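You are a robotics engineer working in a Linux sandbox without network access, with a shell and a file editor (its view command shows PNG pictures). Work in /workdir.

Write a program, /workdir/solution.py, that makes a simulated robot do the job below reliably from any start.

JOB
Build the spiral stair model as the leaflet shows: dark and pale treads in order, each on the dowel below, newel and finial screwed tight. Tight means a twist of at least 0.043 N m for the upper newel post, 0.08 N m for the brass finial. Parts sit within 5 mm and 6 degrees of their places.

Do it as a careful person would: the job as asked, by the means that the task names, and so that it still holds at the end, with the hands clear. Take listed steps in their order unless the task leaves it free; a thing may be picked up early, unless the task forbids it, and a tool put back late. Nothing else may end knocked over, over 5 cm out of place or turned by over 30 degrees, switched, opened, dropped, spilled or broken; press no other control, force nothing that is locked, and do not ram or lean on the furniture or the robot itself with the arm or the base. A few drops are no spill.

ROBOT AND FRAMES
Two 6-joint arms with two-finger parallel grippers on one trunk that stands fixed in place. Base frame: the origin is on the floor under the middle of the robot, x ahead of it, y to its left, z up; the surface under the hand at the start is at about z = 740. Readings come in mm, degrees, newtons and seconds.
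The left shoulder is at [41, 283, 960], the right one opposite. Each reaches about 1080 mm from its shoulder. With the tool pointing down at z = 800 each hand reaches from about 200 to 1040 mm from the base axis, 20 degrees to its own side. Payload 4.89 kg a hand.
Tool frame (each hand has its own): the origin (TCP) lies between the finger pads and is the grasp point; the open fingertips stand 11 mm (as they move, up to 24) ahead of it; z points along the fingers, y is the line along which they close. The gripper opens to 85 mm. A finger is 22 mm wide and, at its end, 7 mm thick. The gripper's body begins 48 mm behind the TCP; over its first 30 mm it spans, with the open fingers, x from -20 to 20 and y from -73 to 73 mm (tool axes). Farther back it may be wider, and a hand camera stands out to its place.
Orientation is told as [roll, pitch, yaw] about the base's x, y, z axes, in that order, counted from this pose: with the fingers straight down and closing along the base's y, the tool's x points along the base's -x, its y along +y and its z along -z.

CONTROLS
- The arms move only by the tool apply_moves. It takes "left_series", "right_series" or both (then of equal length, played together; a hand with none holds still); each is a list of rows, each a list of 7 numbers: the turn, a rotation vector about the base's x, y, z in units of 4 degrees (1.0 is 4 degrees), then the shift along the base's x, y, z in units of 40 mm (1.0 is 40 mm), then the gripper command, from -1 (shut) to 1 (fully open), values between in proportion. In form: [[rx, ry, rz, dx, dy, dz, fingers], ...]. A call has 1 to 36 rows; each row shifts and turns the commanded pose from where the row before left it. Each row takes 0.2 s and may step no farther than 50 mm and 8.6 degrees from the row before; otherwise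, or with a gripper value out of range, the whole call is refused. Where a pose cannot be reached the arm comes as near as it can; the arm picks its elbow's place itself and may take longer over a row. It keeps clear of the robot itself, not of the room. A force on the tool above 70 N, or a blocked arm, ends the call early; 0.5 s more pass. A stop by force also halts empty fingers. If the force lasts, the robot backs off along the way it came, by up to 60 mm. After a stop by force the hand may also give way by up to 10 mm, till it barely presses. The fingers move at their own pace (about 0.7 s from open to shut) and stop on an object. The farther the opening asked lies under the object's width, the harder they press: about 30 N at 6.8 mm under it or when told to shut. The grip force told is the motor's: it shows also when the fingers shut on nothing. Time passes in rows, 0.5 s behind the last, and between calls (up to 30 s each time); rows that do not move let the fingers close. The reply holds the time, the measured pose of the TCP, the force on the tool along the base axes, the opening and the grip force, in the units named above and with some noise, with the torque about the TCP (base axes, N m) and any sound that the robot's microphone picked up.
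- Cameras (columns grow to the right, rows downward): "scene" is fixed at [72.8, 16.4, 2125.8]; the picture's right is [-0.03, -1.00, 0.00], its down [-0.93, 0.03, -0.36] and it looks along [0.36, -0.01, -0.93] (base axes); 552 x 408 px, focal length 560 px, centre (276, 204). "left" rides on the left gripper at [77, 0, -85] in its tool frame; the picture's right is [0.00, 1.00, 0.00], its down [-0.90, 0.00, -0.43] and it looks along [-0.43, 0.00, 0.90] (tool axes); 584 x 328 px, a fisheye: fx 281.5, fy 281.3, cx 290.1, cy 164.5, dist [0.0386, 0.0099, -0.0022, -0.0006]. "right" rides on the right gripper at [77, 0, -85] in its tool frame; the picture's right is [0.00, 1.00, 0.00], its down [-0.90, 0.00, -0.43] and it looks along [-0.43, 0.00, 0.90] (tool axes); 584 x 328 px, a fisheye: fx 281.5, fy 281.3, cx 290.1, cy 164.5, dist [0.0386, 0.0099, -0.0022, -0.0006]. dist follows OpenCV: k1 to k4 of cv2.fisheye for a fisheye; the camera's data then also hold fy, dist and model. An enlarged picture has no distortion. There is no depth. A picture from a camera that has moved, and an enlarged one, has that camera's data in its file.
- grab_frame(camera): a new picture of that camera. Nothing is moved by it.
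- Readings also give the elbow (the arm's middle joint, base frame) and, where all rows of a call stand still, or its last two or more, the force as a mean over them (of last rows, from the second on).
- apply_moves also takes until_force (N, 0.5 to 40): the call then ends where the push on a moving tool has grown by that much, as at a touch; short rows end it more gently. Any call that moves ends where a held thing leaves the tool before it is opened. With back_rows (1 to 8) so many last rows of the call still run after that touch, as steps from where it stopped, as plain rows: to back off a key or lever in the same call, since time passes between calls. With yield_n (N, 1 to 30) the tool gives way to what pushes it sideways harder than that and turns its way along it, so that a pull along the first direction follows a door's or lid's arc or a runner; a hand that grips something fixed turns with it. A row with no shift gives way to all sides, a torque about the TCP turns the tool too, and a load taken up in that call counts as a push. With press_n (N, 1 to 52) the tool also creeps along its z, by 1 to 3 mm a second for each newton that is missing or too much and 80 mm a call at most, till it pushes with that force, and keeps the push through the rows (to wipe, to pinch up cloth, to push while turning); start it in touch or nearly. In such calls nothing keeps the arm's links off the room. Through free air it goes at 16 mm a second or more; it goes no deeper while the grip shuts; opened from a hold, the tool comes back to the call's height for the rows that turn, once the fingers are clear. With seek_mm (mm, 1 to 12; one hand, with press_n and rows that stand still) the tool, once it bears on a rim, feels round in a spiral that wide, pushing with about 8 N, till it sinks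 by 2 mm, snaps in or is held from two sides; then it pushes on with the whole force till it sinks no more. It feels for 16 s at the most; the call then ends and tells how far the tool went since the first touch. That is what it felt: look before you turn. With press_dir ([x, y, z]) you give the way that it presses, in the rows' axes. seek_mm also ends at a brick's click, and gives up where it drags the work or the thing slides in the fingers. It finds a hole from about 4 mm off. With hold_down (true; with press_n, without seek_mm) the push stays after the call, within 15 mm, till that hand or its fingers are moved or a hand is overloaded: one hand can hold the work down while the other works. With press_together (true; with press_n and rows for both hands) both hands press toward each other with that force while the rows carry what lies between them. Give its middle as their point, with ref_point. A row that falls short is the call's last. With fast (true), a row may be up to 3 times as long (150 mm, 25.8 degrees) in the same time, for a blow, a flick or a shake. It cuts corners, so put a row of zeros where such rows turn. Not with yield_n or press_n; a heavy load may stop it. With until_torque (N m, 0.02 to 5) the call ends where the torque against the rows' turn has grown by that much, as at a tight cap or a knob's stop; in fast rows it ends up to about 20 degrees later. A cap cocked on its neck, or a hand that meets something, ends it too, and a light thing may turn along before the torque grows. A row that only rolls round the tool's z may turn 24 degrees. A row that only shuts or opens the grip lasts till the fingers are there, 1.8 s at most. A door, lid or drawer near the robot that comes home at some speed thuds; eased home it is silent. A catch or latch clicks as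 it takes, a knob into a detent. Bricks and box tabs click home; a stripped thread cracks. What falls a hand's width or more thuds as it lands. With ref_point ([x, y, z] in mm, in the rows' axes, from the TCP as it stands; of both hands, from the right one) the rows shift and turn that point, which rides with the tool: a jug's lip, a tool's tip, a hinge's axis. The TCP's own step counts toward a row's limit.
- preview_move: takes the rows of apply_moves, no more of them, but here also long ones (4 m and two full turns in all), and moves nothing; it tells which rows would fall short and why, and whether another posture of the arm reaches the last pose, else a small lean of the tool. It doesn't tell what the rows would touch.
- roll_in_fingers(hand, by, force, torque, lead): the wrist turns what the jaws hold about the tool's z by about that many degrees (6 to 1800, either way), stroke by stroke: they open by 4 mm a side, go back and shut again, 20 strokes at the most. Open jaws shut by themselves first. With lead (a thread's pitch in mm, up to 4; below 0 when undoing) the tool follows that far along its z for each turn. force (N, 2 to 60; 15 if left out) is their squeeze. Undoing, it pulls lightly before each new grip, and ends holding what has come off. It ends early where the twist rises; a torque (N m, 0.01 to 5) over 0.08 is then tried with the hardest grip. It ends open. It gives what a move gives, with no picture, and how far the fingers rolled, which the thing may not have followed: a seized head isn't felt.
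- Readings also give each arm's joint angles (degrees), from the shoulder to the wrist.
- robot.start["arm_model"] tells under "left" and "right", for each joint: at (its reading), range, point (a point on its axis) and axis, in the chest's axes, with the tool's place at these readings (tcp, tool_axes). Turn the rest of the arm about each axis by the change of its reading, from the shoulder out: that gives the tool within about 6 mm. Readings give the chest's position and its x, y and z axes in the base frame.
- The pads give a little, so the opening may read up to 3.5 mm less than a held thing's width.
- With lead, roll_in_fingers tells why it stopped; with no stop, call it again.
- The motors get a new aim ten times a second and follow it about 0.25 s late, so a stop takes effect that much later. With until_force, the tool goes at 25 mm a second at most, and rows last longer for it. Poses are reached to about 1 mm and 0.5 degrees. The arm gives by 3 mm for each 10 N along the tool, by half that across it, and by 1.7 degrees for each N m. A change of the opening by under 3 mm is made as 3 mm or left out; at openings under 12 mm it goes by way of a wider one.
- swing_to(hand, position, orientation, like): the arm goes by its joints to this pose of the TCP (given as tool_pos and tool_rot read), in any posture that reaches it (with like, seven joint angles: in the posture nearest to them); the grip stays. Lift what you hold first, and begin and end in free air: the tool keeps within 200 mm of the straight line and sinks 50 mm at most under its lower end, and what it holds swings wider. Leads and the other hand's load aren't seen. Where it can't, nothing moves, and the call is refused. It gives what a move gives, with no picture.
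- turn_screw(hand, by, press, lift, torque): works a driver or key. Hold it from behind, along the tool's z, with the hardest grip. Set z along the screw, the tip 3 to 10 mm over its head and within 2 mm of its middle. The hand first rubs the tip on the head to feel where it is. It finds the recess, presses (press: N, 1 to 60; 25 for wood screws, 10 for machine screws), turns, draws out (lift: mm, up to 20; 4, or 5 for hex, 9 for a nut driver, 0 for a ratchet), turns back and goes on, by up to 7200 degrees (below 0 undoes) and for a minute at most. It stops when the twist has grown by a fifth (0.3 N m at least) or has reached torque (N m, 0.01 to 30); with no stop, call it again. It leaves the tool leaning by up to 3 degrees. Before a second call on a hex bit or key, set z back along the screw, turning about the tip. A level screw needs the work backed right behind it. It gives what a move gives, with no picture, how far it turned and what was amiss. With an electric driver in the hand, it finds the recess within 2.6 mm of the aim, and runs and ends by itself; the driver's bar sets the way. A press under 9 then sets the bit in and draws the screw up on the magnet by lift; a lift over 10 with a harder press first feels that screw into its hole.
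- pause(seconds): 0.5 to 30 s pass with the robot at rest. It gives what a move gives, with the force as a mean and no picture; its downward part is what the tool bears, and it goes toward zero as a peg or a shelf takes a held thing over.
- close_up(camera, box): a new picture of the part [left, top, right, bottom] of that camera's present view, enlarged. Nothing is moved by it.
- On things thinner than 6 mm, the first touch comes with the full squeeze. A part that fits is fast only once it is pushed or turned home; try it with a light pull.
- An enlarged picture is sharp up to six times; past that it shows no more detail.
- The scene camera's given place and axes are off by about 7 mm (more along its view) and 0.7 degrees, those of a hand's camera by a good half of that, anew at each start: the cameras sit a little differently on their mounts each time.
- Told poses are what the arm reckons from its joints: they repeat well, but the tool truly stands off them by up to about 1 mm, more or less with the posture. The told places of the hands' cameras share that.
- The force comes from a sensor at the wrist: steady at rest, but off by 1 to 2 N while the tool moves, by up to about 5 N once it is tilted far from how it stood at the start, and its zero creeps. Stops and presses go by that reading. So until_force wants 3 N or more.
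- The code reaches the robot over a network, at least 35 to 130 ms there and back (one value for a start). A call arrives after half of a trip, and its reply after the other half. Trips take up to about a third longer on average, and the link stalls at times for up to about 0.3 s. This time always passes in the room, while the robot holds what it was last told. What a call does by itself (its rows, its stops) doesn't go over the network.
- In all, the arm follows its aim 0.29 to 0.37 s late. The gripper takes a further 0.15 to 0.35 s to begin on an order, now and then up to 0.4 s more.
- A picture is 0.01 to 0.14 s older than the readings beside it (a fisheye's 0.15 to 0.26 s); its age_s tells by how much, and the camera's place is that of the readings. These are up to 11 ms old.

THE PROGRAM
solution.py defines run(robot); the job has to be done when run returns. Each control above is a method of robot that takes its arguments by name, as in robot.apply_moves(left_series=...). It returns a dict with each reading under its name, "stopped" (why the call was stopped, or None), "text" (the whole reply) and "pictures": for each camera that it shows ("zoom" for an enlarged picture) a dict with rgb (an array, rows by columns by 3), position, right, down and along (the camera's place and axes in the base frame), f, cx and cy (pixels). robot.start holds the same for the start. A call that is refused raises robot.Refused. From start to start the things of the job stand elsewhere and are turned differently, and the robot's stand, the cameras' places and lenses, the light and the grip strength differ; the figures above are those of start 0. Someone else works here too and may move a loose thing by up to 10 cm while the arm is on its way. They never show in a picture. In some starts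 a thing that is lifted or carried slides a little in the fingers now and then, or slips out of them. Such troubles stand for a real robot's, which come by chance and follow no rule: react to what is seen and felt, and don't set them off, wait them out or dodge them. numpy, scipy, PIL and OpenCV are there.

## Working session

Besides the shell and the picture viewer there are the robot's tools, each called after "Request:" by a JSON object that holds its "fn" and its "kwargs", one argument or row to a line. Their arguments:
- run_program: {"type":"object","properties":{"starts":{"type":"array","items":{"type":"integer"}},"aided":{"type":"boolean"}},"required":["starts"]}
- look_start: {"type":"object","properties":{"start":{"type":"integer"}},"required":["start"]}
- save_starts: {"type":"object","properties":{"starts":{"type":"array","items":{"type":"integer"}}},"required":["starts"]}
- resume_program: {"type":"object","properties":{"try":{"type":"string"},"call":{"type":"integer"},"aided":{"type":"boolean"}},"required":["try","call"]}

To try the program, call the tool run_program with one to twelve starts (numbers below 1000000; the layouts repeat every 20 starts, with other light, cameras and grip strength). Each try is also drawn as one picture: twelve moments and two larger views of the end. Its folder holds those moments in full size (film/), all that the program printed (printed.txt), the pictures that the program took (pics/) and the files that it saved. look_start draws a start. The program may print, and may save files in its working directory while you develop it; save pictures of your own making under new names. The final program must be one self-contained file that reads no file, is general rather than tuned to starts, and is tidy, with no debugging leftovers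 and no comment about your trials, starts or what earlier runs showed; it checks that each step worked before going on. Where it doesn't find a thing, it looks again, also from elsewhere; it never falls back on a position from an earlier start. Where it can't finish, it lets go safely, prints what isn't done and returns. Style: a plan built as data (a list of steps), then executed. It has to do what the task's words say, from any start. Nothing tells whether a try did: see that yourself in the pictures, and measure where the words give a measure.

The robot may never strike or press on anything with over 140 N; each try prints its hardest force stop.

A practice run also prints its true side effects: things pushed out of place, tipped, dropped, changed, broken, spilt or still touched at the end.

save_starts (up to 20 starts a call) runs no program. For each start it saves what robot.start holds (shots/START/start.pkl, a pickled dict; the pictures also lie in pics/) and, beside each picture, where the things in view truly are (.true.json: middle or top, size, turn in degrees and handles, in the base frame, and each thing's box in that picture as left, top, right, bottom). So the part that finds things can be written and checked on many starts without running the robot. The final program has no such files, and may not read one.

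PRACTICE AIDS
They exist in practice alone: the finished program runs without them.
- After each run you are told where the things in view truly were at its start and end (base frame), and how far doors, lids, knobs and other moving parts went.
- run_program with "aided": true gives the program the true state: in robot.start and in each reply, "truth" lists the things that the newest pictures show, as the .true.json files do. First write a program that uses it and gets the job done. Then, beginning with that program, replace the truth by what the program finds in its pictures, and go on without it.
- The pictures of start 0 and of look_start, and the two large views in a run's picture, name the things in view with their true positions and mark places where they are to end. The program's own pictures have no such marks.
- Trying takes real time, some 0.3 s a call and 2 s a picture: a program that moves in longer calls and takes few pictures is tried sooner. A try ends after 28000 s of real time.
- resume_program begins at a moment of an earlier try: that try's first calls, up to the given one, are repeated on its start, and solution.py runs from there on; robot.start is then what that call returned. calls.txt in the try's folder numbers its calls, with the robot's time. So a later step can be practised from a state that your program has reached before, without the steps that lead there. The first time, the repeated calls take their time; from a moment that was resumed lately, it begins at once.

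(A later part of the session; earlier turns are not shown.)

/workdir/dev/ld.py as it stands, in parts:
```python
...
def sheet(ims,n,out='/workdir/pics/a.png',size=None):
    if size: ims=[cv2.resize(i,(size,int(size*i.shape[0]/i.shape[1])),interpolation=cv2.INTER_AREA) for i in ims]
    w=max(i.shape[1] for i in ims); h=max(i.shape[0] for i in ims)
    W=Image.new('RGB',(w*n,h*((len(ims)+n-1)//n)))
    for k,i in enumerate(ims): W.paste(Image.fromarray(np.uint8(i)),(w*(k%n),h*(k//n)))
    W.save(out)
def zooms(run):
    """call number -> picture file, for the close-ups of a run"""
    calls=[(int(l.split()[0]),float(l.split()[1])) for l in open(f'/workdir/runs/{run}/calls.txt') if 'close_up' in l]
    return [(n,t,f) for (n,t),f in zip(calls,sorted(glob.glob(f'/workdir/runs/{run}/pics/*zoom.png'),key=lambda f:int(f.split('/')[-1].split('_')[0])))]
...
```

View /workdir/pics/a.png

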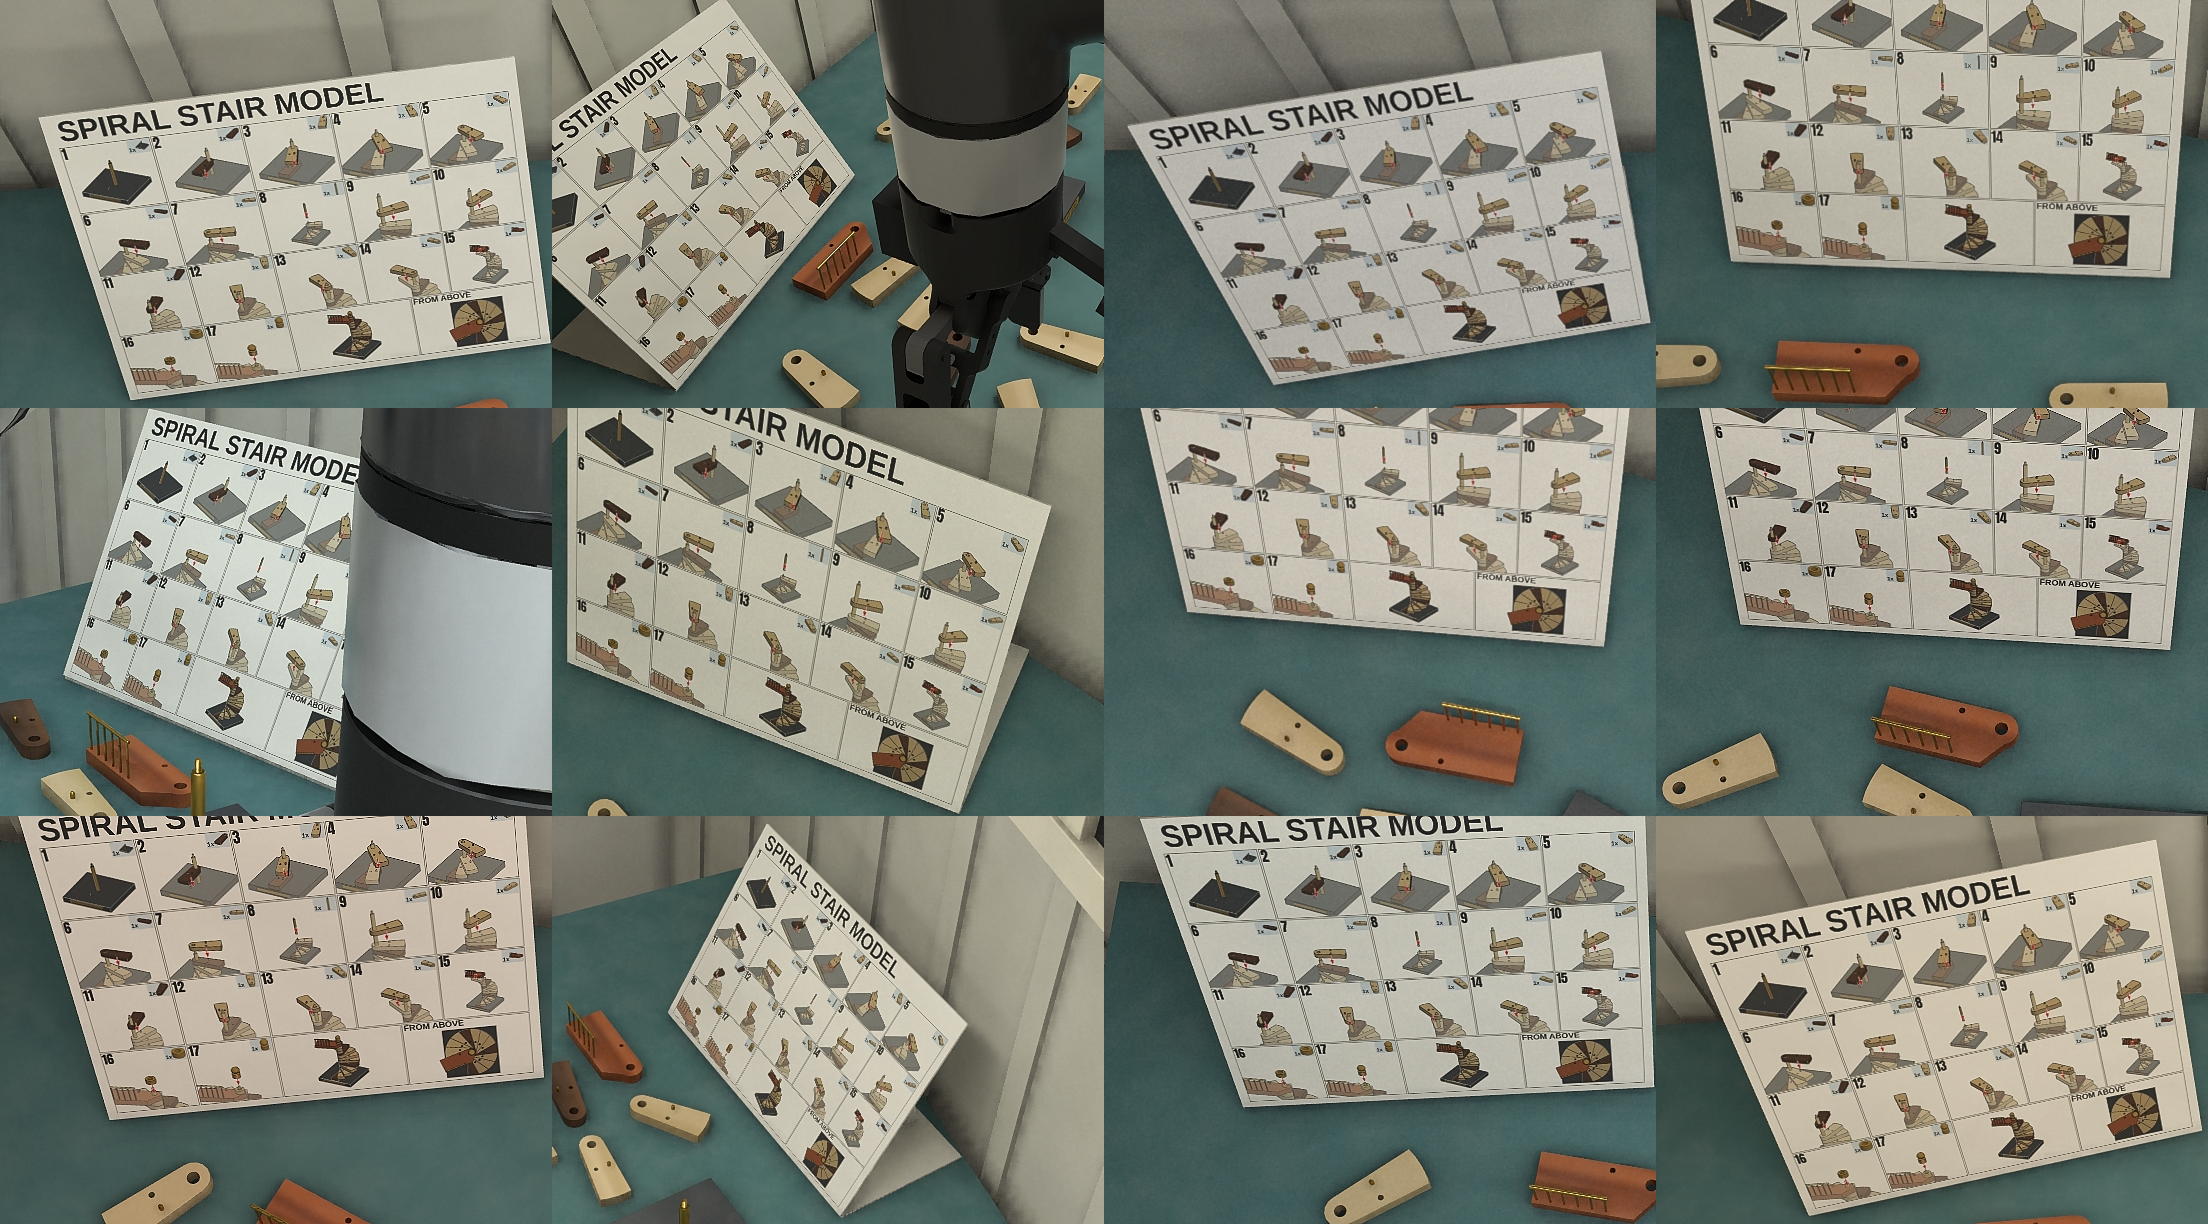

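```bash
cd /workdir/runs; for s in 114 115 116 117 118 119; do echo == $s; awk '/## /{f=1} f' 021_start$s/log.txt | grep -v "^stopped.*changed by\|^mount\|^dowel\|^flat\|^cal \|^standing\|^plinth by\|sink\|^on \|^seat\|^placed\|== state"  | cut -c1-150 | sed 's/pa pa pa/ppp/g'; done
```

```text
== 114
## dropped side [565.0 -440.0] t 174.60
stock ppp ppp ppp da da da la po br br
inspect pale [0.41 -1.47 -0.46] 0.08 1.00
grip left (-9, 0, 32) 32.40
sight [-0.70 1.02 0.64] [0.01 0.25 0.93] 0.78 newel [0.40 0.28] 0.60
inspect pale [-0.07 0.03 -0.47] 0.08 1.00
grip left (40, 0, 0) 37.10
## dropped edge [782.1 2.13] t 322.60
stock ppp ppp pa da da da la po br br wo wo wo
wood at [586.8 50.2] t 396.50
wood pale [0.00 0.00 0.00] [0.00 0.00 1.00] 0.00
wood at [801.1 5.8] t 420.60
wood pale [762.3 -5.7 784.1] [-0.30 0.12 0.95] 0.97
wood at [805.0 -346.2] t 457.00
wood None None None 0
inspect pale [0.42 0.17 0.38] 0.14 0.98
grip left (0, 180, 30) 32.80
sight [-0.97 1.35 -0.94] [-0.04 0.01 1.09] 0.95 newel [-0.20 -0.56] 0.73
== 115
## dropped flip [400.0 220.0] t 151.20
stock ppp ppp pa pa da pa da da la po br br
inspect pale [-7.0 -14.9 -0.21] 8.86 0.11
!! TROUBLE the pale part is not where it was t 200.60
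stock ppp ppp pa pa da pa da da la po br br
inspect pale [0.28 -0.33 -0.45] 0.12 0.96
grip left (-9, 0, 32) 32.30
sight [-1.23 -0.65 -0.05] [-0.00 -0.09 -0.93] 0.91 newel [-0.68 0.16] 0.86
inspect pale [0.30 -0.37 -0.42] 0.03 1.00
grip right (40, 0, 0) 37.30
## dropped onto [465.7 353.5] t 350.40
stock ppp pa pa da pa da da pa la po br br wo wo
wood at [498.0 365.1] t 423.80
wood pale [487.2 317.4 756.1] [0.00 -0.00 1.00] 0.63
wood at [564.5 21.5] t 450.20
wood None None None 0
inspect pale [-0.15 -0.44 -0.36] 0.04 1.00
grip right (-9, 0, 32) 32.70
sight [-2.81 -0.64 0.59] [-0.02 -0.05 0.12] 0.83 newel [-0.44 0.04] 0.69
== 116
## dropped side2 [455.0 220.0] t 193.10
stock ppp ppp ppp da da da la po br br
inspect pale [-0.33 0.38 -0.17] 0.03 0.99
grip left (-9, 0, 32) 32.30
sight [0.28 -1.00 -0.34] [0.01 -0.39 -0.15] 0.85 newel [-0.20 -0.56] 0.84
inspect pale [0.59 -1.00 0.20] 0.07 0.99
grip right (40, 0, 0) 37.20
## dropped plinth [683.8 -140.2] t 326.10
stock ppp ppp da pa da da la po br br wo
wood at [695.8 -139.3] t 394.00
wood pale [650.0 -154.6 779.5] [0.00 0.00 1.00] 0.85
inspect pale [-0.08 -0.03 0.31] 0.02 0.99
grip right (40, 0, 0) 37.20
put down [-0.29 -0.05 -0.15]
inspect pale [0.25 -0.05 -0.38] 0.06 1.00
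grip right (-9, 0, 32) 32.30
sight [-1.21 -0.85 0.57] [-0.05 0.03 0.68] 0.84 newel [0.04 0.52] 0.72
== 117
## dropped flip [510.0 -330.0] t 309.00
stock ppp pa pa da pa pa da da la po br br wo wo
wood at [454.3 -355.8] t 389.20
wood pale [439.8 -393.7 756.0] [0.06 1.00 0.00] 0.96
wood at [545.5 14.5] t 422.10
wood None None None 0
inspect pale [-0.27 -0.29 0.03] 0.08 0.99
grip right (62, 0, 0) 16.00
stopped right ): the held thing left the tool; the commanded pose is now the measured  [461.2 -336.5 826.9] [-0.90 -1.10 -0.40]
!! TROUBLE the pale part slipped out t 441.90
stock ppp ppp da pa da da la po br br wo wo
wood at [453.8 -359.8] t 523.00
wood pale [438.5 -397.1 755.8] [0.05 1.00 0.01] 0.86
wood at [545.4 14.8] t 556.00
wood None None None 0
inspect pale [-0.43 -1.10 -0.86] 0.33 0.99
grip left (62, 0, 0) 16.00
put down [-0.43 0.46 -0.29]
wood at [545.4 14.8] t 611.40
wood pale [0.00 0.00 0.00] [0.00 0.00 1.00] 0.00
wood at [510.0 -330.0] t 639.30
wood pale [473.5 -324.9 756.1] [0.00 0.00 1.00] 0.98
inspect pale [0.20 -0.02 -0.17] 0.03 1.00
grip left (-9, 0, 32) 32.50
sight [1.13 0.98 0.09] [0.01 0.17 0.83] 0.85 newel [-0.68 -0.32] 0.81
== 118
## dropped edge [670.9 8.6] t 158.70
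stock ppp pa pa da pa pa da pa pa da la po br br
inspect pale [-0.11 0.22 -0.41] 0.01 1.00
!! TROUBLE the fingers met something at the pale part t 221.20
stock ppp pa pa da pa pa da pa da la po br br wo wo
wood at [609.3 -67.1] t 286.60
wood pale [0.00 0.00 0.00] [0.00 0.00 1.00] 0.00
wood at [671.5 21.4] t 315.50
wood pale [630.2 17.7 756.3] [0.00 -0.01 1.00] 0.77
inspect pale [-0.08 -0.19 -0.17] 0.05 1.00
grip left (-9, 0, 32) 32.40
sight [-1.99 -0.97 0.38] [-0.02 0.50 0.82] 0.84 newel [0.52 1.12] 0.72
inspect pale [-0.07 0.16 -0.11] 0.15 0.98
grip right (40, 0, 0) 37.30
## dropped high [455.0 275.0] t 430.00
stock ppp pa pa da pa pa da pa da la po br br
inspect pale [-0.24 -0.05 -0.47] 0.02 1.00
!! TROUBLE the fingers met something at the pale part t 496.30
stock ppp ppp da da pa da la po br br wo wo
wood at [610.3 -73.4] t 558.70
wood pale [0.00 0.00 0.00] [0.00 0.00 1.00] 0.00
wood at [671.7 21.2] t 587.90
wood pale [630.1 17.7 756.2] [0.00 -0.01 1.00] 0.69
inspect pale [-0.51 -0.25 -0.52] 0.03 1.00
!! TROUBLE the fingers met something at the pale part t 615.30
== 119
## dropped high [455.0 220.0] t 147.40
stock ppp ppp ppp da da da la po br br
inspect pale [-0.70 0.65 -0.74] 0.08 1.00
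grip left (-9, 0, 32) 32.40
sight [2.61 -1.15 0.01] [-0.05 -0.65 -0.64] 0.90 newel [0.04 0.04] 0.81
inspect pale [-1.02 0.90 -1.05] 0.04 0.99
grip left (40, 0, 0) 37.30
## dropped side [510.0 165.0] t 287.30
stock ppp ppp pa pa da da da la po br br
inspect pale [-0.23 0.39 -0.47] 0.01 1.00
grip left (-9, 0, 32) 32.40
sight [0.37 -1.40 -0.32] [-0.03 -1.00 -0.73] 0.75 newel [-0.44 0.16] 0.79
```

```bash
cd /workdir/runs; grep -n "" 021_start110/calls.txt | awk '$2>535 && $2<560 || $2>620' | cut -c1-260 | head -40; echo; awk '$2>265 && $2<278 || $2>350 && $2<363' 021_start111/calls.txt | cut -c1-260; cd ../dev; python3 - <<'E'
from ld import *
z=zooms('021_start110'); fs=[f for n,t,f in z if 535<t<640 ]; print([(n,t) for n,t,f in z if 535<t<640])
z2=zooms('021_start111')
fs=[fs[0]]+fs[-3:]+[sorted(glob.glob('/workdir/runs/021_start110/film/*'))[-1],sorted(glob.glob('/workdir/runs/021_start111/film/*'))[-1]]
sheet([np.array(Image.open(f).convert('RGB')) for f in fs],3,size=560)
E
```

```text
196:196 538.5 s apply_moves
197:197 544.0 s apply_moves
198:198 544.0 s close_up
199:199 547.0 s apply_moves
200:200 549.1 s apply_moves
201:201 550.8 s apply_moves
202:202 553.1 s apply_moves
203:203 555.6 s apply_moves
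204:204 556.9 s apply_moves
205:205 558.2 s apply_moves
233:233 620.3 s apply_moves
234:234 620.4 s close_up
235:235 622.5 s apply_moves
236:236 625.7 s apply_moves
237:237 625.7 s close_up
238:238 628.7 s apply_moves
239:239 630.8 s apply_moves
240:240 632.7 s apply_moves
241:241 635.0 s apply_moves
242:242 636.8 s apply_moves
243:243 638.0 s apply_moves
244:244 639.5 s apply_moves
245:245 641.4 s apply_moves
246:246 645.7 s apply_moves
247:247 647.0 s apply_moves

110 265.5 s apply_moves
111 265.6 s close_up
112 269.1 s apply_moves
113 271.2 s apply_moves
114 273.2 s apply_moves
115 275.6 s apply_moves
116 277.0 s apply_moves
150 352.0 s apply_moves
151 354.2 s apply_moves
152 356.2 s apply_moves
153 358.6 s apply_moves
154 361.2 s apply_moves
155 362.6 s apply_moves
[(198, 544.0), (211, 572.6), (213, 575.5), (215, 578.4), (217, 581.0), (221, 589.1), (223, 592.0), (225, 594.9), (227, 597.7), (229, 606.3), (231, 611.6), (234, 620.4), (237, 625.7)]
```

View /workdir/pics/a.png

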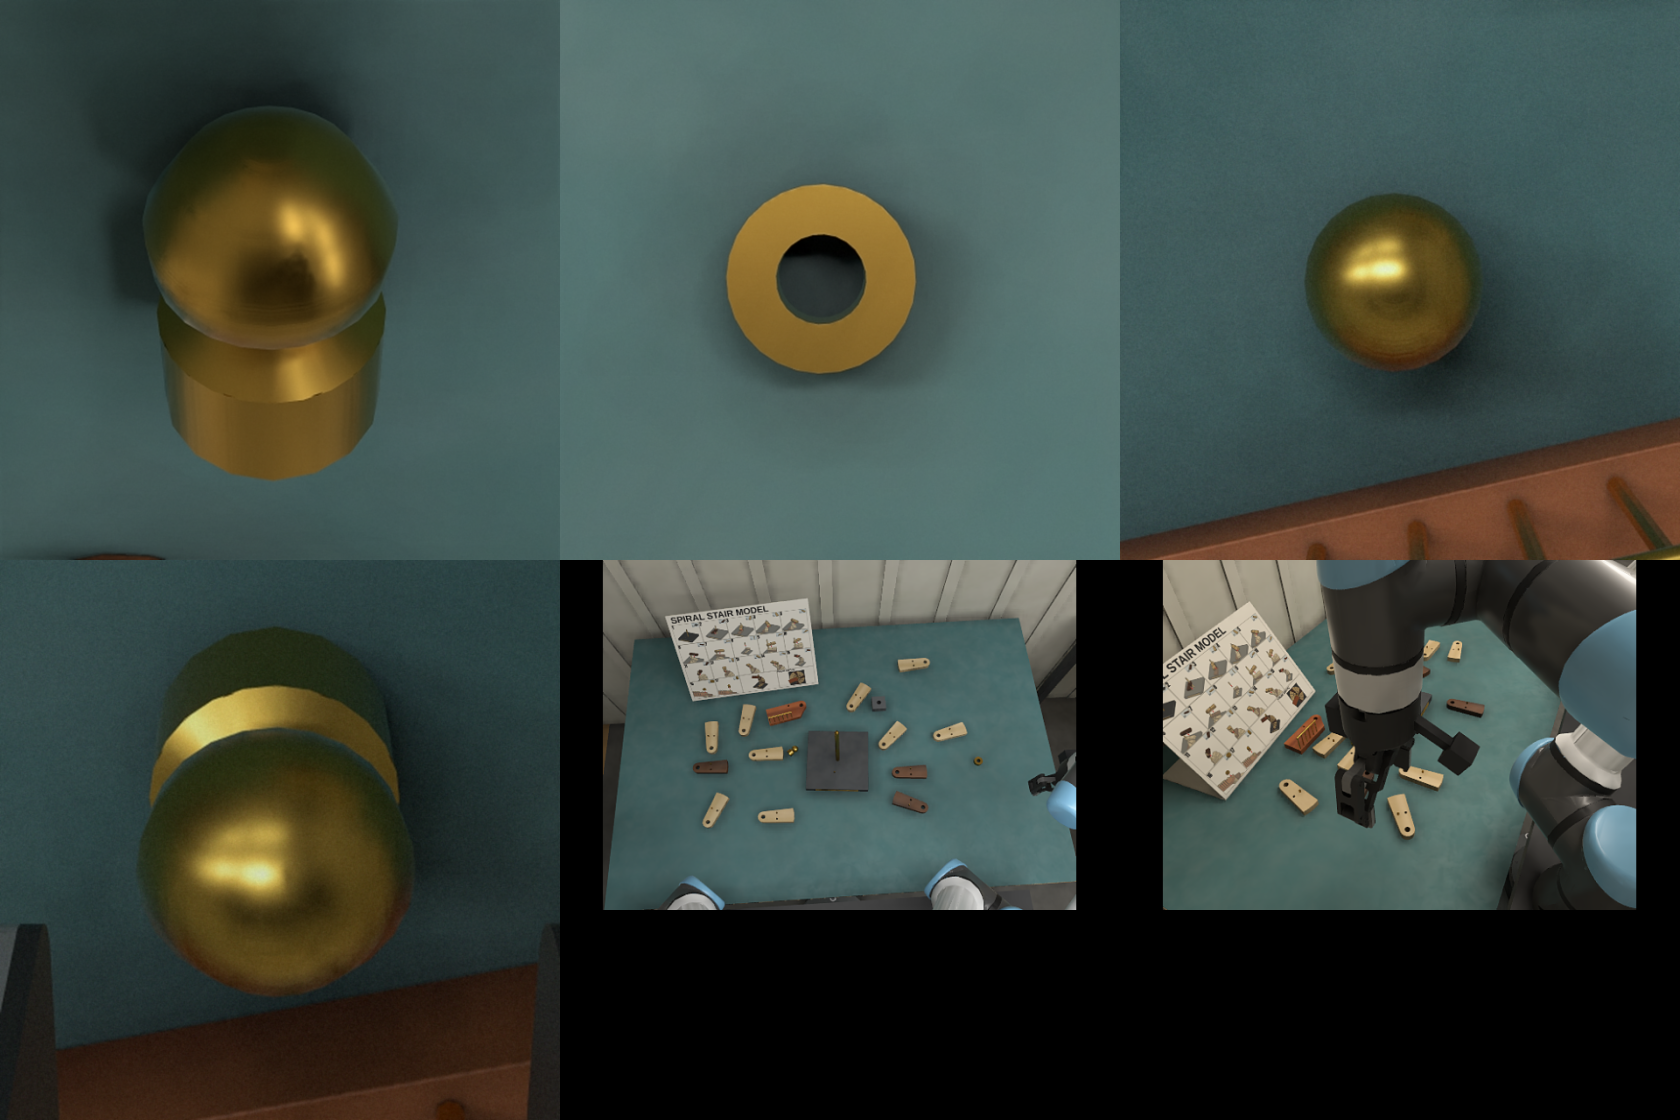

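```bash
cd /workdir/runs; for s in 020_start1* 021_start1*; do awk -v s=$s '/^grip/{n++; g=$0} /left the tool|slipped/{ if(n!=l) print s, "pick",n,g; l=n} END{}' $s/log.txt; done; for s in 020_start1*; do echo -n "$(grep -c ^grip $s/log.txt) "; done; echo; grep -B4 "put down \[-2.6" 021_start110/log.txt | cut -c1-200; awk '$2>150 && $2<185' 021_start110/calls.txt; cd ../dev; python3 - <<'E'
from ld import *
ims=[]
for run,t in (('021_start114',396.5),('021_start114',457),('021_start115',423.8),('021_start118',286.6)):
    z=[f for n,tt,f in zooms(run) if tt<=t+.5][-4:]; ims+=[np.array(Image.open(f).convert('RGB')) for f in z]
sheet(ims,4,size=420)
E
```

```text
020_start100 pick 7 grip right (-9, 0, 32) 32.30
020_start107 pick 11 grip right (-9, 0, 15) 32.00
021_start110 pick 4 grip right (13, 180, -30) 22.80
021_start110 pick 5 grip left (0, -148, 0) 22.30
021_start111 pick 2 grip left (0, 0, 0) 12.00
021_start111 pick 3 grip right (0, 45, 0) 11.50
021_start117 pick 1 grip right (40, 0, 0) 37.20
021_start117 pick 4 grip right (62, 0, 0) 16.00
13 0 17 22 9 8 10 13 13 9 
grip right (0, 0, 0) 12.00
sight [0.85 -0.05 -0.53] [0.56 0.32 -0.00] 0.76 newel [0.28 -0.20] 0.68
stopped right ): the force on the tool changed by as much as was asked; the commanded  [769.1 -199.1 885.0] [1.00 0.80 -0.20]
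stopped right ): the force on the tool changed by as much as was asked; the commanded  [766.2 -195.0 882.9] [1.90 -2.80 1.90]
put down [-2.60 4.2 43.2]
68 151.2 s apply_moves
69 151.2 s close_up
70 151.3 s close_up
71 152.7 s apply_moves
72 154.1 s apply_moves
73 156.9 s apply_moves
74 158.0 s apply_moves
75 175.3 s apply_moves
76 176.5 s apply_moves
77 178.2 s apply_moves
78 180.1 s apply_moves
79 181.4 s apply_moves
```

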